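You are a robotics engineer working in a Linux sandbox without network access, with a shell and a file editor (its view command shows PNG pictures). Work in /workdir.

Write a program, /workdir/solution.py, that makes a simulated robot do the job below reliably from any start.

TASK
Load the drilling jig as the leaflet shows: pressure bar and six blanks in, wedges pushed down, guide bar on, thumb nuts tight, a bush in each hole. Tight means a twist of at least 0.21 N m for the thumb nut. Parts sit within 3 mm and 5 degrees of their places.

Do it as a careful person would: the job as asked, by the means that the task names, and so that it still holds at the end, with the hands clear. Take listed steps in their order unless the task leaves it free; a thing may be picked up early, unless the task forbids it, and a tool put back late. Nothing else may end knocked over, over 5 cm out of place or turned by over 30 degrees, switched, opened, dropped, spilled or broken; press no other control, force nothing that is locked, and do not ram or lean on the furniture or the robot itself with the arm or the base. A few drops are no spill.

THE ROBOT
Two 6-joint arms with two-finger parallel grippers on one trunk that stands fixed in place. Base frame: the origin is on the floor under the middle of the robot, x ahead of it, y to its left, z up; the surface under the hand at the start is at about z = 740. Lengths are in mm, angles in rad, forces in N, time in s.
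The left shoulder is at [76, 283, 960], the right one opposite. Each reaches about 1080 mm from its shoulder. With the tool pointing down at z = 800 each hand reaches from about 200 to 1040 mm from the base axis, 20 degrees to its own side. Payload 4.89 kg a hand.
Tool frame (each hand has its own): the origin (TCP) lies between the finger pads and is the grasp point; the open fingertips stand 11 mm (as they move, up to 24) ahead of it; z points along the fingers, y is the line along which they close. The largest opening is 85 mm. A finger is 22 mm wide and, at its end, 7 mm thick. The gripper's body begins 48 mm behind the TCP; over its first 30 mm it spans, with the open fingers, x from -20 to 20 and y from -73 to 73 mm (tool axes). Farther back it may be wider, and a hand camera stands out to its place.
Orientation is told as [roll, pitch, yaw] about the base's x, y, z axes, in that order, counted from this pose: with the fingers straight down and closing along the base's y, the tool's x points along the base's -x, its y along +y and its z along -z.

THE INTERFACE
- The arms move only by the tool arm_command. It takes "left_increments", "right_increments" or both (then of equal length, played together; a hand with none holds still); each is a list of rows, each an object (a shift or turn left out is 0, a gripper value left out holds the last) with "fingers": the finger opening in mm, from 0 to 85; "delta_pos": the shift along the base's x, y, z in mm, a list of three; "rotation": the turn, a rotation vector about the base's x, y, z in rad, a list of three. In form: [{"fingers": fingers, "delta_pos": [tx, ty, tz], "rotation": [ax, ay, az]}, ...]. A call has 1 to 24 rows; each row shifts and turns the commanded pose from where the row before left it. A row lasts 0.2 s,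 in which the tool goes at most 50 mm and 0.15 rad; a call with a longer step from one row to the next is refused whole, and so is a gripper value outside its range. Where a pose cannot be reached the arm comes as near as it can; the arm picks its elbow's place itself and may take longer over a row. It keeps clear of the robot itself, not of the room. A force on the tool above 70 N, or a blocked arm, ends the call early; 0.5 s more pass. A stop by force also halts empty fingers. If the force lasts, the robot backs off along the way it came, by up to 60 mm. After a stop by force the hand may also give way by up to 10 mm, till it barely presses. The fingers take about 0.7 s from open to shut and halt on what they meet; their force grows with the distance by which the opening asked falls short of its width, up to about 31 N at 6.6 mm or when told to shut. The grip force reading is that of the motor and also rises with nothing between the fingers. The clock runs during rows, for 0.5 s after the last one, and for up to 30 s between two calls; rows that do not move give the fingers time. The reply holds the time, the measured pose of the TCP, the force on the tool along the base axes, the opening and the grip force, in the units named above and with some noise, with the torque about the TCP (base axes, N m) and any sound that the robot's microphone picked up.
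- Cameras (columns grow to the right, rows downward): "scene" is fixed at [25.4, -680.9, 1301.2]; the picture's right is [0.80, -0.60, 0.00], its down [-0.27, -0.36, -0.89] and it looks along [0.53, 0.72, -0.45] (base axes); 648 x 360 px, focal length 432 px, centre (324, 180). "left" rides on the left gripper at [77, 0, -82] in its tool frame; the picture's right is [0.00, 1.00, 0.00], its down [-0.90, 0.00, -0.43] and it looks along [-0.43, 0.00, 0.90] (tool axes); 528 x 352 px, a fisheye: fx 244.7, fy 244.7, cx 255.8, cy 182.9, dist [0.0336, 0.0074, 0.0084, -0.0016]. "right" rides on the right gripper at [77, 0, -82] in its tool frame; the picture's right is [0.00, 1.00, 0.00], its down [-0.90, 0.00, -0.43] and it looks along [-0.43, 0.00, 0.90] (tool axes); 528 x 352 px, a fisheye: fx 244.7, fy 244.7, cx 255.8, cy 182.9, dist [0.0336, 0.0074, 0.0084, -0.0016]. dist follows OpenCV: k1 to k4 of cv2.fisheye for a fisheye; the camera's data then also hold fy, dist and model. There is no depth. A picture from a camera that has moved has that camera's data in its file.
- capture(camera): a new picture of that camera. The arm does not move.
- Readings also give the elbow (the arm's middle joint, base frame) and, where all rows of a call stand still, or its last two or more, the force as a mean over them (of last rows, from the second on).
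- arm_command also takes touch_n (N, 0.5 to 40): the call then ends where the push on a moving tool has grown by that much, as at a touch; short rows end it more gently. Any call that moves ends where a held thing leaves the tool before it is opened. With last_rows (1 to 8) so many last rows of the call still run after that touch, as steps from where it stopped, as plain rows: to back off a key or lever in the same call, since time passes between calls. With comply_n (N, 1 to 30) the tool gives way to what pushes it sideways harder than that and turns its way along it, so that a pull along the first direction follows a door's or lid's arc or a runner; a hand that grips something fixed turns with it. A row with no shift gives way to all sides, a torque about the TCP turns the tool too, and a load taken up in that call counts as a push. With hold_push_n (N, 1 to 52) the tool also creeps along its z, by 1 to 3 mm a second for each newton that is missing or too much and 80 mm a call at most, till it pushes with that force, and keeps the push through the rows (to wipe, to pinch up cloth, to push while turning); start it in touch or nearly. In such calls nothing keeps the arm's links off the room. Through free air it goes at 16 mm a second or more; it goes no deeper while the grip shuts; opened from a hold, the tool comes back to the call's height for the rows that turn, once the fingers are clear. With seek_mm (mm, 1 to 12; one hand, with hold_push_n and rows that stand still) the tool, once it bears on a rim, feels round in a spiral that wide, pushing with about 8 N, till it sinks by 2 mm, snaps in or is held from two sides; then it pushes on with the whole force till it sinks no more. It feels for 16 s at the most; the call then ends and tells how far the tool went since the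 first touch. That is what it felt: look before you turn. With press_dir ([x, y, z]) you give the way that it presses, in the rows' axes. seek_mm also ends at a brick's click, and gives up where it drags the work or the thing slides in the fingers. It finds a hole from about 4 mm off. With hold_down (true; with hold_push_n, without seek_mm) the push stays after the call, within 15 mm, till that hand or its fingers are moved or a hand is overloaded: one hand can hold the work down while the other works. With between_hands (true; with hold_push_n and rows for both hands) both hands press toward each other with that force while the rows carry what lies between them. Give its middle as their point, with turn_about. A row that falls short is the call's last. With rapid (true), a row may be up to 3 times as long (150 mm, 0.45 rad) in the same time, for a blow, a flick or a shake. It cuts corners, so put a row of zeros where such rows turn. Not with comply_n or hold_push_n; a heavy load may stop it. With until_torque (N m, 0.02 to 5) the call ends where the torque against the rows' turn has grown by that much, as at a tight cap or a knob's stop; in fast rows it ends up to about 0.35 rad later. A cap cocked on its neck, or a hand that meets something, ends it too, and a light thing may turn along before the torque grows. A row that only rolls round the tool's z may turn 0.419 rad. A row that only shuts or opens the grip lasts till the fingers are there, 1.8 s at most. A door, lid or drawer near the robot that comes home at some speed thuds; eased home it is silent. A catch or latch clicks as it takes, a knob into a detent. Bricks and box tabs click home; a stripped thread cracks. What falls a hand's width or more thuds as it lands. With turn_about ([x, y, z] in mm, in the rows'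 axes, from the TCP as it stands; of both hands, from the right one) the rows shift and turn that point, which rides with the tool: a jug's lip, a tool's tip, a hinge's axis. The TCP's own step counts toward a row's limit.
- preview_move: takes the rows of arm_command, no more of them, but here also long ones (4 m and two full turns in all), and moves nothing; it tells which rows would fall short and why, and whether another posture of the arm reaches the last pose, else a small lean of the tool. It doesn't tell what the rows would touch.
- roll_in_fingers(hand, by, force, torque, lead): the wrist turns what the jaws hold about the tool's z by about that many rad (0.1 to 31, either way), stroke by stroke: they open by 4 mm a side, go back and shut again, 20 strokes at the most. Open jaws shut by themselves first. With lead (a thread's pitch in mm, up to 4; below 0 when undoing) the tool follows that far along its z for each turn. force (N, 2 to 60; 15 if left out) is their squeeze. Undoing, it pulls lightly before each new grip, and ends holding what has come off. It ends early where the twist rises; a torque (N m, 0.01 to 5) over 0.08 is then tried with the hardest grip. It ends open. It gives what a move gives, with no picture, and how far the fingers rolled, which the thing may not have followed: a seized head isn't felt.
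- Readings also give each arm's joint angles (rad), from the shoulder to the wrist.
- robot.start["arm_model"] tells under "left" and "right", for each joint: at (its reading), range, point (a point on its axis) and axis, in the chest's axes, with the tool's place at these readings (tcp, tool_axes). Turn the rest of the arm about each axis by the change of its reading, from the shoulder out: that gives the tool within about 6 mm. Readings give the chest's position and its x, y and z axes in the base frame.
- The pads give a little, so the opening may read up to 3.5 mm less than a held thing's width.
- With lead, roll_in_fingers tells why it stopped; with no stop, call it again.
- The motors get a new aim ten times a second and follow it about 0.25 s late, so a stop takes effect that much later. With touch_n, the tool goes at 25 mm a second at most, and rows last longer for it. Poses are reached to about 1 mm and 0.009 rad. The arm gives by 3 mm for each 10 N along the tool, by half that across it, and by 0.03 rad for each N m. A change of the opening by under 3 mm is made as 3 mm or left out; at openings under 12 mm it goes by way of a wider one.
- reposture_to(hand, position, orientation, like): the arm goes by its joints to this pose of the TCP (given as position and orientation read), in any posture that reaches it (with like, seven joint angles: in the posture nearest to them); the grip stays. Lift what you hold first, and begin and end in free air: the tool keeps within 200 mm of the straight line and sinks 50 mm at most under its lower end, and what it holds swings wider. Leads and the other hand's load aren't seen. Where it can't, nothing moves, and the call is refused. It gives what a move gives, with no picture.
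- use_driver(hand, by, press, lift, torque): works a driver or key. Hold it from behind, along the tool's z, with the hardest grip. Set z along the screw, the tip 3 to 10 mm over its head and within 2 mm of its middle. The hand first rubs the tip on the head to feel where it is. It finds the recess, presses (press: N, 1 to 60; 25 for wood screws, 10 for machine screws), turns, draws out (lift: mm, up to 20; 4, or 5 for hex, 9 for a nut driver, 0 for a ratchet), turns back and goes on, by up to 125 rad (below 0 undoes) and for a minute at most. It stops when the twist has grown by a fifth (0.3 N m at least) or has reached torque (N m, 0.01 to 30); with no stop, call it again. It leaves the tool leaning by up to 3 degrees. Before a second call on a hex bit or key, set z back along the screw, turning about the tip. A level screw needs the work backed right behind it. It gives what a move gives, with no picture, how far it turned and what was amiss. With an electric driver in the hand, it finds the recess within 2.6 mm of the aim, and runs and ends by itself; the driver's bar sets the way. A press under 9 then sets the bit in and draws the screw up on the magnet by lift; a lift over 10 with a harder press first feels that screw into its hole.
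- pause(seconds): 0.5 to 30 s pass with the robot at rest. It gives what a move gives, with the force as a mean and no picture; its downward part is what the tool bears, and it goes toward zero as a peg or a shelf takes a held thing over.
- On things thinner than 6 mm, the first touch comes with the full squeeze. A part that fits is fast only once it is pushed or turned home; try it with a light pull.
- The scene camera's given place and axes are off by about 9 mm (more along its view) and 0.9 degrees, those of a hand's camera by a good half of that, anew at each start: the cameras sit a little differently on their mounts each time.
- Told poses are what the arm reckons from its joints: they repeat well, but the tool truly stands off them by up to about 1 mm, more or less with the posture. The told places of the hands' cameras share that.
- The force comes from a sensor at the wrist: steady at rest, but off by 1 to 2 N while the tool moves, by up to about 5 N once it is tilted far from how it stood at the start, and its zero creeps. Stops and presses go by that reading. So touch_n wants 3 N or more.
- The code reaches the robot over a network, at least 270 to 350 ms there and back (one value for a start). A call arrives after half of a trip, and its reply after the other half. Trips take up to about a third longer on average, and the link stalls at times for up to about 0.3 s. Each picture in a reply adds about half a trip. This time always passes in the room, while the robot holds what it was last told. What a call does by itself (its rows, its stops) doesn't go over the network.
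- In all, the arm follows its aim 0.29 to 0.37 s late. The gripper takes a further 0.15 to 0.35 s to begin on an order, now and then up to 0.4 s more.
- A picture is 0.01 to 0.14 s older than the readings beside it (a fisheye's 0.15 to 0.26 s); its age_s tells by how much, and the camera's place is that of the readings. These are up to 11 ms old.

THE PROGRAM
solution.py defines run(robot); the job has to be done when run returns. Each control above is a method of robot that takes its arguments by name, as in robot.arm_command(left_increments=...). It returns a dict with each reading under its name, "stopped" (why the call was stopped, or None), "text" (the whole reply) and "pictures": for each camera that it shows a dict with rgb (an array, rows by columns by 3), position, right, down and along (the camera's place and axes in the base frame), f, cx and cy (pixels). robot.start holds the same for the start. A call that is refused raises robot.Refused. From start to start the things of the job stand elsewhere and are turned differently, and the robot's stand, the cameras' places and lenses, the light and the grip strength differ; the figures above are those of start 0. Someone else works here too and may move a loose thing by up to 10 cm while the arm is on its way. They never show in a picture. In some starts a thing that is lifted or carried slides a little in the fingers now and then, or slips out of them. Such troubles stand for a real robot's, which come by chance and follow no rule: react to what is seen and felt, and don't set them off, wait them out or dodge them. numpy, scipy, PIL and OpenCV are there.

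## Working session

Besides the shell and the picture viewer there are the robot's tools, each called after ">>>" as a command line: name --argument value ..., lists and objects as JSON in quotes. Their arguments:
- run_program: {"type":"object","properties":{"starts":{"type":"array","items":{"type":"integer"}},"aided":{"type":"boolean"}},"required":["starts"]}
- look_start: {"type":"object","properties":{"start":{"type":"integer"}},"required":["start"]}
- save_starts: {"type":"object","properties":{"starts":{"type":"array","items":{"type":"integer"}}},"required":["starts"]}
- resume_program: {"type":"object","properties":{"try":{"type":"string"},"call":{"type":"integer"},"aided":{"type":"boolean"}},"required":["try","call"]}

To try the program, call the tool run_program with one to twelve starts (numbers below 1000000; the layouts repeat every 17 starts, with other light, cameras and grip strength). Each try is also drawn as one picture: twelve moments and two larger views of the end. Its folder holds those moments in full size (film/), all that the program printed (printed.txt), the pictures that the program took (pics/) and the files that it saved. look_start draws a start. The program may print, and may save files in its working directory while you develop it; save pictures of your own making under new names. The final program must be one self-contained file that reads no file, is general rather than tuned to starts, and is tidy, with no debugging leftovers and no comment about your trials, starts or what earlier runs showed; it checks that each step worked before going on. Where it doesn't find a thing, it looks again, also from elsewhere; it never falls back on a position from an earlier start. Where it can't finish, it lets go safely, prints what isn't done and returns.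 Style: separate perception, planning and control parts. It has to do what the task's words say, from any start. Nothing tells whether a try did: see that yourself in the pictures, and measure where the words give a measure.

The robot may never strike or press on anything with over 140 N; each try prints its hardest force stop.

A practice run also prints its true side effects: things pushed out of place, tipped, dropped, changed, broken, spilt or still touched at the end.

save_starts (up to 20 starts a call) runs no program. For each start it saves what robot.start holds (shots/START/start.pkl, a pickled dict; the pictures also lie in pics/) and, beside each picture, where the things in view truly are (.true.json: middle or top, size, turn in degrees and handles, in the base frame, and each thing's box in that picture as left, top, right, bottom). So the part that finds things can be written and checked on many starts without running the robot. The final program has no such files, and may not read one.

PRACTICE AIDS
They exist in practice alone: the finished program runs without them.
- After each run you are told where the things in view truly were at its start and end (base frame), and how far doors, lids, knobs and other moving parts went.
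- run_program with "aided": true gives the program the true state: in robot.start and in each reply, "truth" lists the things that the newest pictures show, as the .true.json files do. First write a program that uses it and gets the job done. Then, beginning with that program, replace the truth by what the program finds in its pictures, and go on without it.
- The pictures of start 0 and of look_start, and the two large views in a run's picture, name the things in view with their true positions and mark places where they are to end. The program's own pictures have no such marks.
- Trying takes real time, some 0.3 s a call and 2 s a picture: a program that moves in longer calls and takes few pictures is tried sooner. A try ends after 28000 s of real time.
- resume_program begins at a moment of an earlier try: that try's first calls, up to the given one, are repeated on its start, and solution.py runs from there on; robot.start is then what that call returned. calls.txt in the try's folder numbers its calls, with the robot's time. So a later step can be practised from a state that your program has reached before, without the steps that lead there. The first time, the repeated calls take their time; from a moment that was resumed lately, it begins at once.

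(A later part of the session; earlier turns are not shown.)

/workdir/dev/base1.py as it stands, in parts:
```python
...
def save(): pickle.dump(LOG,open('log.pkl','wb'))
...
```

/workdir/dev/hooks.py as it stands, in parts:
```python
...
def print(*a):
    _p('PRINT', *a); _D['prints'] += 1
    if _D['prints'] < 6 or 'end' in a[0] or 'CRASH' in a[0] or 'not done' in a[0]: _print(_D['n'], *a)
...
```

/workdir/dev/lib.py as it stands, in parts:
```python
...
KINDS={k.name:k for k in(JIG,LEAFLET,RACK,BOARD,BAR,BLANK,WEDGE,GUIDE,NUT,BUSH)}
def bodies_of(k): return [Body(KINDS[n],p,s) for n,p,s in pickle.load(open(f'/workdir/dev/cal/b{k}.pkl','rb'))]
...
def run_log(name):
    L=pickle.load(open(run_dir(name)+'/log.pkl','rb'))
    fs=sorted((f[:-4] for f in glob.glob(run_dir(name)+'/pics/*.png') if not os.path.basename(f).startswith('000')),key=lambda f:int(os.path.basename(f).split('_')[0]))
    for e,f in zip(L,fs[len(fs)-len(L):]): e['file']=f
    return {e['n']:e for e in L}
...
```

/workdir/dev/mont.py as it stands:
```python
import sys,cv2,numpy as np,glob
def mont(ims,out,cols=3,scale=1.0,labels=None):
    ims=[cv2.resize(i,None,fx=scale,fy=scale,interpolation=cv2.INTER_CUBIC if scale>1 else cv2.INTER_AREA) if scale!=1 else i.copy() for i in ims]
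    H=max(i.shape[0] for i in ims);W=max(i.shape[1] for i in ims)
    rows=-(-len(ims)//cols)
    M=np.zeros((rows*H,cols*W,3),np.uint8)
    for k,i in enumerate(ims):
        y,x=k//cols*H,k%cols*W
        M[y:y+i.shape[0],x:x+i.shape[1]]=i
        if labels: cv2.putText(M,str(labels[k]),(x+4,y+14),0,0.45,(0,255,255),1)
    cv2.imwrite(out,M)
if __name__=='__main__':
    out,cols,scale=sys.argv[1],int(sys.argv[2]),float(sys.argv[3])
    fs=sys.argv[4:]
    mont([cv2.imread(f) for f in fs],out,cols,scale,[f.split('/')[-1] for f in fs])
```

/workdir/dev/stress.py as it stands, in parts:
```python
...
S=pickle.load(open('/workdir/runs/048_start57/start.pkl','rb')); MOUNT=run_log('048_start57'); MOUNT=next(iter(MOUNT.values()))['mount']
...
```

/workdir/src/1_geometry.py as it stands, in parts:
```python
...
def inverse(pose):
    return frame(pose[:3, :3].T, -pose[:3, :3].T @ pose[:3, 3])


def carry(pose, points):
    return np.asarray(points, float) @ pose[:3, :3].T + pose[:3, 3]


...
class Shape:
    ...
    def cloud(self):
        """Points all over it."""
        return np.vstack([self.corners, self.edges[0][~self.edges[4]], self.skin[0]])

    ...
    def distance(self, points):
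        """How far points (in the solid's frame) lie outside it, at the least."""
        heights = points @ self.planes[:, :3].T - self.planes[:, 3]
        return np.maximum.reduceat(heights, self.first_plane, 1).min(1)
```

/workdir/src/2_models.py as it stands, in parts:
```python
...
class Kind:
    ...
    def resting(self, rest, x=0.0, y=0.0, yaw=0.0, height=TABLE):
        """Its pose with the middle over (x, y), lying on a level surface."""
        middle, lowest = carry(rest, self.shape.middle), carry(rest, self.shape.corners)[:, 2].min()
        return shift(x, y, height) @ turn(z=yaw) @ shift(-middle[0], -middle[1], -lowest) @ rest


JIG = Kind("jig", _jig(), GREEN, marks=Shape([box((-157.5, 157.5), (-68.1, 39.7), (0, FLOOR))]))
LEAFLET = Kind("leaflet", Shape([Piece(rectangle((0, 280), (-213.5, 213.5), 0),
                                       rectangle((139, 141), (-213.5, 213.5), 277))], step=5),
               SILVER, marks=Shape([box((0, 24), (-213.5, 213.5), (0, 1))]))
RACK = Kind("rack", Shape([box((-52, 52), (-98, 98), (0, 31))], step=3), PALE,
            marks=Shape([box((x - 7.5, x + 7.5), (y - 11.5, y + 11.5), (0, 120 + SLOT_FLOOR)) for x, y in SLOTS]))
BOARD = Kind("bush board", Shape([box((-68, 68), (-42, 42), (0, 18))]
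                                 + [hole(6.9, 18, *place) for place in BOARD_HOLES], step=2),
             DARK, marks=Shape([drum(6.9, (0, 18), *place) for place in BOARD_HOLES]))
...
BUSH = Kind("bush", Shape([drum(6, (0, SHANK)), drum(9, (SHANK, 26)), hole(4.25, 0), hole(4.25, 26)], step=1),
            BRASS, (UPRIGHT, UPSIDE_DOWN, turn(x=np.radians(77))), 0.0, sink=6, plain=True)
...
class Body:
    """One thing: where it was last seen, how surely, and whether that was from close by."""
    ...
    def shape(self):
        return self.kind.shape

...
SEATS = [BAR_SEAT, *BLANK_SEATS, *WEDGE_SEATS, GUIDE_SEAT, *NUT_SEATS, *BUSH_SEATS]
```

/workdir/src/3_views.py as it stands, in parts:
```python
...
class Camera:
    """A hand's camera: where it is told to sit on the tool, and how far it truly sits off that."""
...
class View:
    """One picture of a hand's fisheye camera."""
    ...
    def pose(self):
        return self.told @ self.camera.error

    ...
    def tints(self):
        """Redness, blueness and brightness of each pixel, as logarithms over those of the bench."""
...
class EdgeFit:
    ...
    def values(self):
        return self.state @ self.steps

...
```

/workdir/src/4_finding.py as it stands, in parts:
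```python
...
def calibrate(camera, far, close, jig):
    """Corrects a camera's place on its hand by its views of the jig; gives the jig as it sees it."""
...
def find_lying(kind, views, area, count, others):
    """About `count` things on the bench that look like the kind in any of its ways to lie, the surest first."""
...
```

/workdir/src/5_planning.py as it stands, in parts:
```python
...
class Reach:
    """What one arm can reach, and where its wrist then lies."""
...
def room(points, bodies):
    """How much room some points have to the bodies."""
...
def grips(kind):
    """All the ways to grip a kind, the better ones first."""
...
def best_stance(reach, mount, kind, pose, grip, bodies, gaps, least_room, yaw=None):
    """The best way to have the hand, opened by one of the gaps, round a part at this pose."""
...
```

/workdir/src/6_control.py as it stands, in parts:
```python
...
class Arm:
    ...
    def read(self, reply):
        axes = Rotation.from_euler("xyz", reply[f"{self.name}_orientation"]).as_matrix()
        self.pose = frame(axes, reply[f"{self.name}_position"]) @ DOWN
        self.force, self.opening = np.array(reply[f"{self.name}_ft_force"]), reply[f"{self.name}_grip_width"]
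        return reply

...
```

```bash
cd /workdir; sed -n 1,40p dev/stress.py; cat > dev/case206.py <<'EOF'
exec(open('/workdir/dev/lib.py').read())
L=run_log('054_start104'); S=L[max(L)]['state']; mount=S['arms']['right']['camera']['mount']
B=[Body(KINDS[b[0]],b[1]) for b in list(S['fix'].values())+[b for i,b in S['seated'].items() if i<17]]
def V(n,cam=None,opening=85):
    base=f'/workdir/runs/058_start206/pics/{n:03d}_right'; pic=json.load(open(base+'.json')); pic['rgb']=cv2.imread(base+'.png')[...,::-1].copy()
    if cam is None: cam=Camera(pic,np.eye(4)); cam.mount=mount
    return View(pic,cam,opening)
ns=sorted(int(os.path.basename(f)[:3]) for f in glob.glob('/workdir/runs/058_start206/pics/*_right.png'))[1:]
print(ns[:12]); v0=V(ns[0]); cam=v0.camera; far=[v0]+[V(n,cam) for n in ns[1:4]]; v0.tints(); close=[V(n,cam) for n in ns[4:10] if n<50]
jig=calibrate(cam,far,close,B[0]); print(jig.pose[:3,3],jig.score,B[0].pose[:3,3])
views=[V(n,cam) for n in (351,353,355)]
F=find_lying(BUSH,views,[(760,860),(-250,-50)],1,B)
for b in F: print(b.middle,b.score,b.pose[:3,2],carry(inverse(B[0].pose),b.middle),room(carry(b.pose,b.shape.cloud),B))
pickle.dump((F[0].pose,[(b.kind.name,b.pose) for b in B]),open('/workdir/dev/case206.pkl','wb'))
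EOF
python3 dev/case206.py
```

```text
"""stress.py FIRST LAST: runs the job's planning on random layouts, with parts teleported."""
exec(open('/workdir/dev/lib.py').read())
S=pickle.load(open('/workdir/runs/048_start57/start.pkl','rb')); MOUNT=run_log('048_start57'); MOUNT=next(iter(MOUNT.values()))['mount']
def gap(b,others):
    P=carry(b.pose,b.shape.cloud)
    return min(min(o.distance(P).min(),b.distance(carry(o.pose,o.shape.cloud[::3])).min()) for o in others)
def layout(seed):
    r=np.random.default_rng(seed); B=bodies_of(seed%17); w=World()
    w.jig,w.leaflet,w.board=(next(b for b in B if b.kind is k) for k in (JIG,LEAFLET,BOARD))
    jx,jy=w.jig.pose[:2,3]
    def put(kind,rest,xs,ys,yaws,least):
        while True:
            b=Body(kind,kind.resting(rest,r.uniform(*xs),r.uniform(*ys),r.uniform(*yaws)),r.uniform(.6,.9),True)
            if gap(b,w.bodies())>least and (np.hypot(*b.middle[:2])<960): return b
    w.rack=put(RACK,UPRIGHT,(480,720),(jy+200,jy+310),(1.0,2.1),3)
    if r.random()<.5: w.rack=w.rack.reversed()
    near=sorted(SLOTS,key=lambda s:(round(carry(w.rack.pose@shift(s[0],0,0),(0,0,0))[1]),carry(w.rack.pose,(*s,0))[0]))
    w.loose=[Body(WEDGE if i<2 else BLANK,w.rack.pose@shift(*s,SLOT_FLOOR),r.uniform(.4,.6)) for i,s in enumerate(near)]
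    w.loose.append(put(GUIDE,UPRIGHT,(370,720),(jy-260,jy+20),(0,np.pi),6))
    w.loose.append(put(BAR,UPRIGHT,(380,640),(jy-150,jy+190),(0,np.pi),1))
    for kind,n in ((NUT,2),(BUSH,6)):
        for _ in range(n):
            i=r.choice(3,p=(.9,.03,.07)); w.loose.append(put(kind,kind.rests[i],(330,900),(-540,jy+90),(0,6.28),3 if i==2 else 8))
    return w
MOVE={GUIDE:float(os.environ.get("M",.5)),BUSH:.6*float(os.environ.get("M",.5))}
class Fake:
    def __init__(s,name):
        s.name=name; s.reach=Reach(np.add(S['arm_model'][name]['point'][0],S['chest position'])); s.camera=type('C',(),{'mount':MOUNT}); s.part=None
        s.home=s.aim=pointing((480,400*s.reach.side,TABLE+340)); s.opening=85
    def go(s,*c,opening=None,**k): s.aim=s.pose=c[-1]; s.opening=s.opening if opening is None else opening
class Dry(Job):
    def __init__(s,w): s.left,s.right=Fake('left'),Fake('right'); s.arms=(s.right,s.left); s.world=w; s.notes=[]; s.moved=False; s.r=np.random.default_rng(int(w.rack.pose[0,3]*1000))
    def pick(s,arm,part,move):
        tool=move.pick.pose@move.grip.tool; s.last=part
        s.travel(arm,hover_over(arm.reach,tool,move.pick.opening,s.world.bodies()),move.pick.opening)
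        if part.kind in (GUIDE,BUSH) and s.r.random()<MOVE[part.kind] and not s.moved:
            s.moved=True
            for _ in range(200):
                a,d=s.r.uniform(0,6.28),s.r.uniform(30,100); rest=part.kind.rests[2] if part.kind is BUSH and s.r.random()<.4 else UPRIGHT
                b=Body(part.kind,part.kind.resting(rest,*(part.middle[:2]+d*np.array([np.cos(a),np.sin(a)])),np.radians(yaw_of(part.pose)) if part.kind is GUIDE else a*7))
[4, 6, 9, 11, 41, 44, 46, 49, 51, 54, 57, 66]
[737.7  -79.9  740.08] 0.5837368613441881 [738.16 -80.58 739.63]
[ 801.44 -119.01  748.72] 0.6294939206188735 [ 0.3  -0.93  0.22] [38.43 63.27  9.18] 13.981773551954731
```

```bash
cd /workdir; cat > dev/corr.py <<'EOF'
"""Lying bushes between the loaded jig and the leaflet."""
exec(open('/workdir/dev/lib.py').read())
ST=pickle.load(open('/workdir/runs/048_start57/start.pkl','rb')); MOUNT=next(iter(run_log('048_start57').values()))['mount']
R=[Reach(np.add(ST['arm_model'][n]['point'][0],ST['chest position'])) for n in('right','left')]
def gap(b,others):
    P=carry(b.pose,b.shape.cloud)
    return min(min(o.distance(P).min(),b.distance(carry(o.pose,o.shape.cloud[::3])).min()) for o in others)
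def case(seed):
    if seed<0:
        p,B=pickle.load(open('/workdir/dev/case206.pkl','rb')); B=[Body(KINDS[k],q) for k,q in B]; return Body(BUSH,p),B,B[0]
    r=np.random.default_rng(seed); B=[b for b in bodies_of(seed%17) if b.kind in (JIG,LEAFLET,BOARD,RACK)]; jig=next(b for b in B if b.kind is JIG)
    B+=[Body(s.kind,s.pose(jig)) for s in SEATS[:-3]]
    while True:
        p=carry(jig.pose,(r.uniform(-170,170),r.uniform(45,170),0)); b=Body(BUSH,BUSH.resting(BUSH.rests[2],p[0],p[1],r.uniform(0,6.28)))
        leaf=next(o for o in B if o.kind is LEAFLET)
        if gap(b,B)>0 and carry(inverse(leaf.pose),b.middle)[0]<0: return b,B,jig
def can_grip(b,B,G=None): return any(best_stance(re,MOUNT,BUSH,b.pose,g,B,(7,),1.5).pose is not None for re in R for g in G or grips(BUSH))
EOF
cat > /tmp/c1.py <<'EOF'
exec(open('/workdir/dev/corr.py').read())
out=[]
for seed in range(int(sys.argv[1]),int(sys.argv[2])):
    b,B,jig=case(seed); out.append((seed,can_grip(b,B),carry(inverse(jig.pose),b.middle)[:2],gap(b,[jig]),gap(b,[o for o in B if o.kind is LEAFLET]),jig.pose[0,3],abs(b.pose[:3,2]@jig.pose[:3,0])))
pickle.dump(out,open(f'/tmp/corr{sys.argv[1]}.pkl','wb'))
EOF
(python3 /tmp/c1.py -1 100 & python3 /tmp/c1.py 100 200; wait); python3 - <<'EOF'
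import pickle,numpy as np
O=pickle.load(open('/tmp/corr-1.pkl','rb'))+pickle.load(open('/tmp/corr100.pkl','rb'))
print(sum(o[1] for o in O),len(O))
for o in O:
    if not o[1]: print(o[0],o[2].round(),'gap jig %.0f leaflet %.0f jigx %.0f parallel %.2f'%o[3:])
EOF
```

```text
173 201
-1 [38. 63.] gap jig 12 leaflet 63 jigx 738 parallel 0.93
3 [-141.   75.] gap jig 15 leaflet 15 jigx 635 parallel 0.30
8 [-21.  92.] gap jig 30 leaflet 11 jigx 639 parallel 0.76
13 [-81.  55.] gap jig 2 leaflet 77 jigx 693 parallel 0.92
20 [-67.  54.] gap jig 5 leaflet 29 jigx 635 parallel 0.92
25 [-75.  97.] gap jig 32 leaflet 1 jigx 639 parallel 0.69
27 [67. 84.] gap jig 24 leaflet 8 jigx 646 parallel 0.71
43 [52. 50.] gap jig 2 leaflet 91 jigx 639 parallel 0.97
46 [138.  55.] gap jig 1 leaflet 80 jigx 691 parallel 0.14
54 [26. 56.] gap jig 7 leaflet 26 jigx 635 parallel 0.94
59 [-42.  68.] gap jig 12 leaflet 23 jigx 639 parallel 0.52
71 [46. 71.] gap jig 18 leaflet 10 jigx 635 parallel 0.93
72 [-131.  134.] gap jig 62 leaflet 0 jigx 637 parallel 0.36
76 [75. 55.] gap jig 1 leaflet 46 jigx 639 parallel 0.35
88 [-111.   84.] gap jig 25 leaflet 6 jigx 635 parallel 0.27
92 [34. 54.] gap jig 1 leaflet 61 jigx 688 parallel 0.57
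95 [-41.  96.] gap jig 42 leaflet 14 jigx 646 parallel 0.96
105 [-102.   78.] gap jig 20 leaflet 10 jigx 635 parallel 0.44
129 [-39.  74.] gap jig 15 leaflet 26 jigx 646 parallel 0.78
136 [-127.   54.] gap jig 1 leaflet 68 jigx 637 parallel 0.72
139 [92. 74.] gap jig 14 leaflet 3 jigx 635 parallel 0.66
173 [100.  73.] gap jig 13 leaflet 4 jigx 635 parallel 0.74
178 [89. 51.] gap jig 2 leaflet 64 jigx 639 parallel 0.97
180 [-99.  67.] gap jig 16 leaflet 42 jigx 646 parallel 0.96
189 [-4. 63.] gap jig 12 leaflet 73 jigx 737 parallel 0.94
190 [11. 55.] gap jig 6 leaflet 30 jigx 635 parallel 0.97
195 [-158.   56.] gap jig 1 leaflet 30 jigx 639 parallel 0.20
197 [24. 85.] gap jig 23 leaflet 12 jigx 646 parallel 0.73
```

```bash
cd /workdir && md5sum solution.py final_v1.py && wc -l solution.py && ls runs | tail -30 && ls runs/058* | head -40
```

```text
0ccafe42517cbdc374893df69b88fb56  solution.py
0ccafe42517cbdc374893df69b88fb56  final_v1.py
1809 solution.py
054_start100
054_start101
054_start102
054_start103
054_start104
054_start105
054_start44
054_start50
055_start50
056_start106
056_start107
056_start108
056_start109
056_start110
056_start111
056_start112
056_start113
056_start114
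056_start115
057_start106
058_start204
058_start205
058_start206
058_start207
058_start208
058_start209
058_start210
058_start211
058_start212
058_start213
runs/058_start204:
calls.txt
film
film.png
pics
printed.txt
solution.py

runs/058_start205:
calls.txt
film
film.png
pics
printed.txt
solution.py

runs/058_start206:
calls.txt
film
film.png
pics
printed.txt
solution.py

runs/058_start207:
calls.txt
film
film.png
pics
printed.txt
solution.py

runs/058_start208:
calls.txt
film
film.png
pics
printed.txt
solution.py
```

View /workdir/runs/058_start204/film.png

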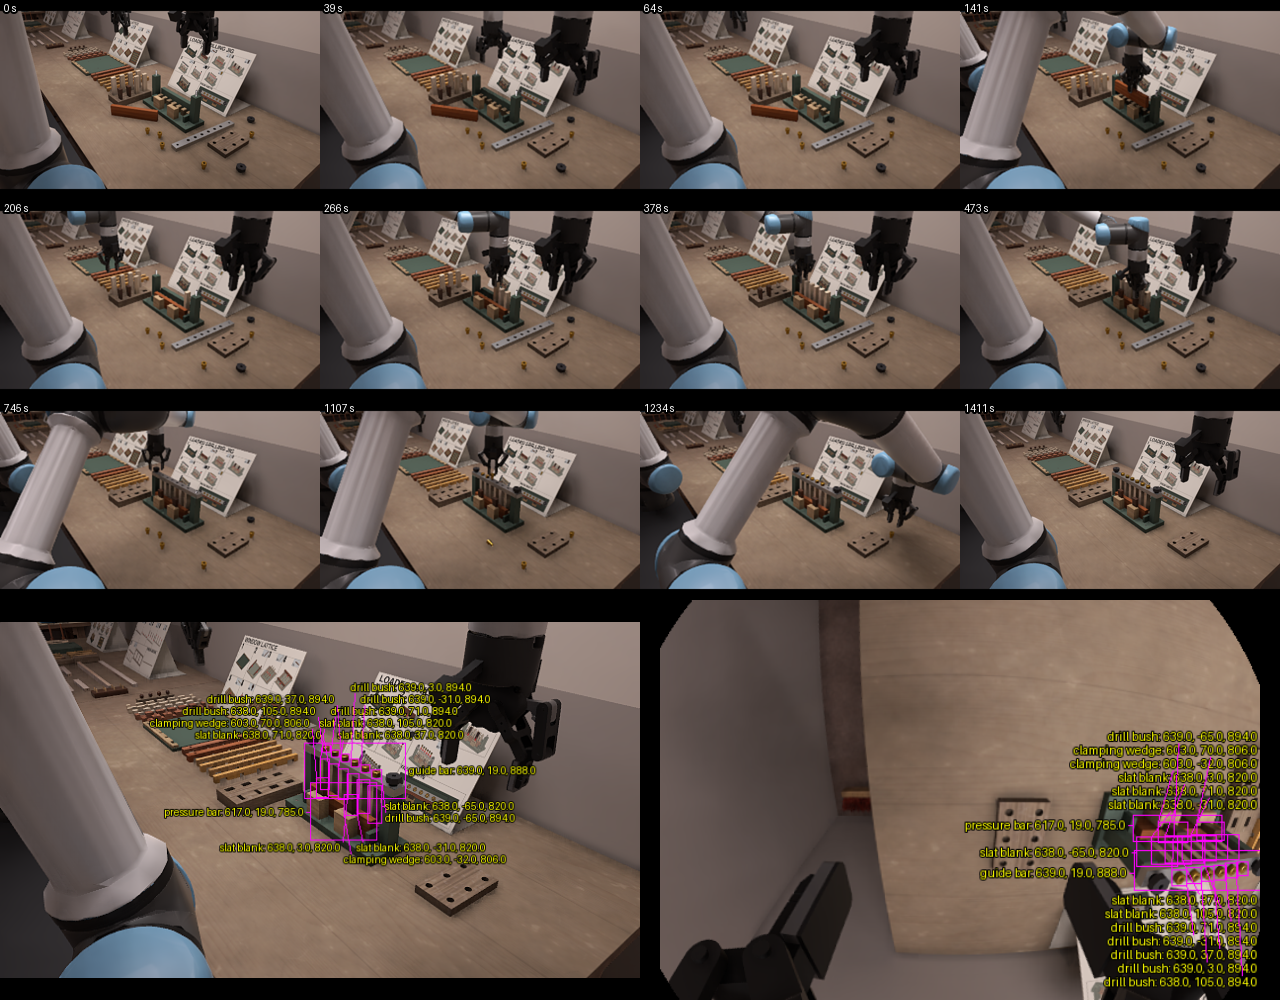

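```bash
cd /workdir && for s in 204 205 206 207 208 209 210 211 212 213; do echo "== $s"; cat runs/058_start$s/printed.txt; tail -1 runs/058_start$s/calls.txt; done; ls runs/058_start204/film
```

```text
== 204
447 1411.0 s arm_command
== 205
438 1451.0 s arm_command
== 206
trouble: the right hand does not hold the bush as it should
trouble: there is no room to grip the bush
trouble: there is no room to grip the bush
trouble: there is no room to grip the bush
trouble: there is no room to grip the bush
trouble: there is no room to grip the bush
not done: bush in place, bush pushed down, last look
354 1223.2 s arm_command
== 207
405 1303.0 s arm_command
== 208
417 1360.6 s arm_command
== 209
474 1469.3 s arm_command
== 210
403 1334.4 s arm_command
== 211
424 1389.1 s arm_command
== 212
trouble: the right hand does not hold the guide bar as it should
486 1573.2 s arm_command
== 213
436 1387.2 s arm_command
00_0s.png
01_39s.png
02_64s.png
03_141s.png
04_206s.png
05_266s.png
06_378s.png
07_473s.png
08_745s.png
09_1107s.png
10_1234s.png
11_1411s.png
```

```bash
cd /workdir && cat > dev/ends.py <<'EOF'
import sys, glob
from PIL import Image, ImageDraw
import numpy as np
dirs = sorted(sum([glob.glob('runs/'+p+'*') for p in sys.argv[2:]], []))
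tiles=[]
for d in dirs:
    f = sorted(glob.glob(d+'/film/*.png'))[-1]
    im = Image.open(f).convert('RGB')
    w,h = im.size
    c = im.crop((int(w*.33),int(h*.15),int(w*.83),int(h*.85))).resize((480,380), Image.LANCZOS)
    ImageDraw.Draw(c).text((4,4), d.split('/')[-1], fill=(255,255,0))
    tiles.append(c)
n=len(tiles); cols=4; rows=(n+cols-1)//cols
S=Image.new('RGB',(cols*480,rows*380))
for i,t in enumerate(tiles): S.paste(t,((i%cols)*480,(i//cols)*380))
S.save(sys.argv[1])
EOF
python3 dev/ends.py /tmp/ends.png 058_
```

```text
(no output)
```

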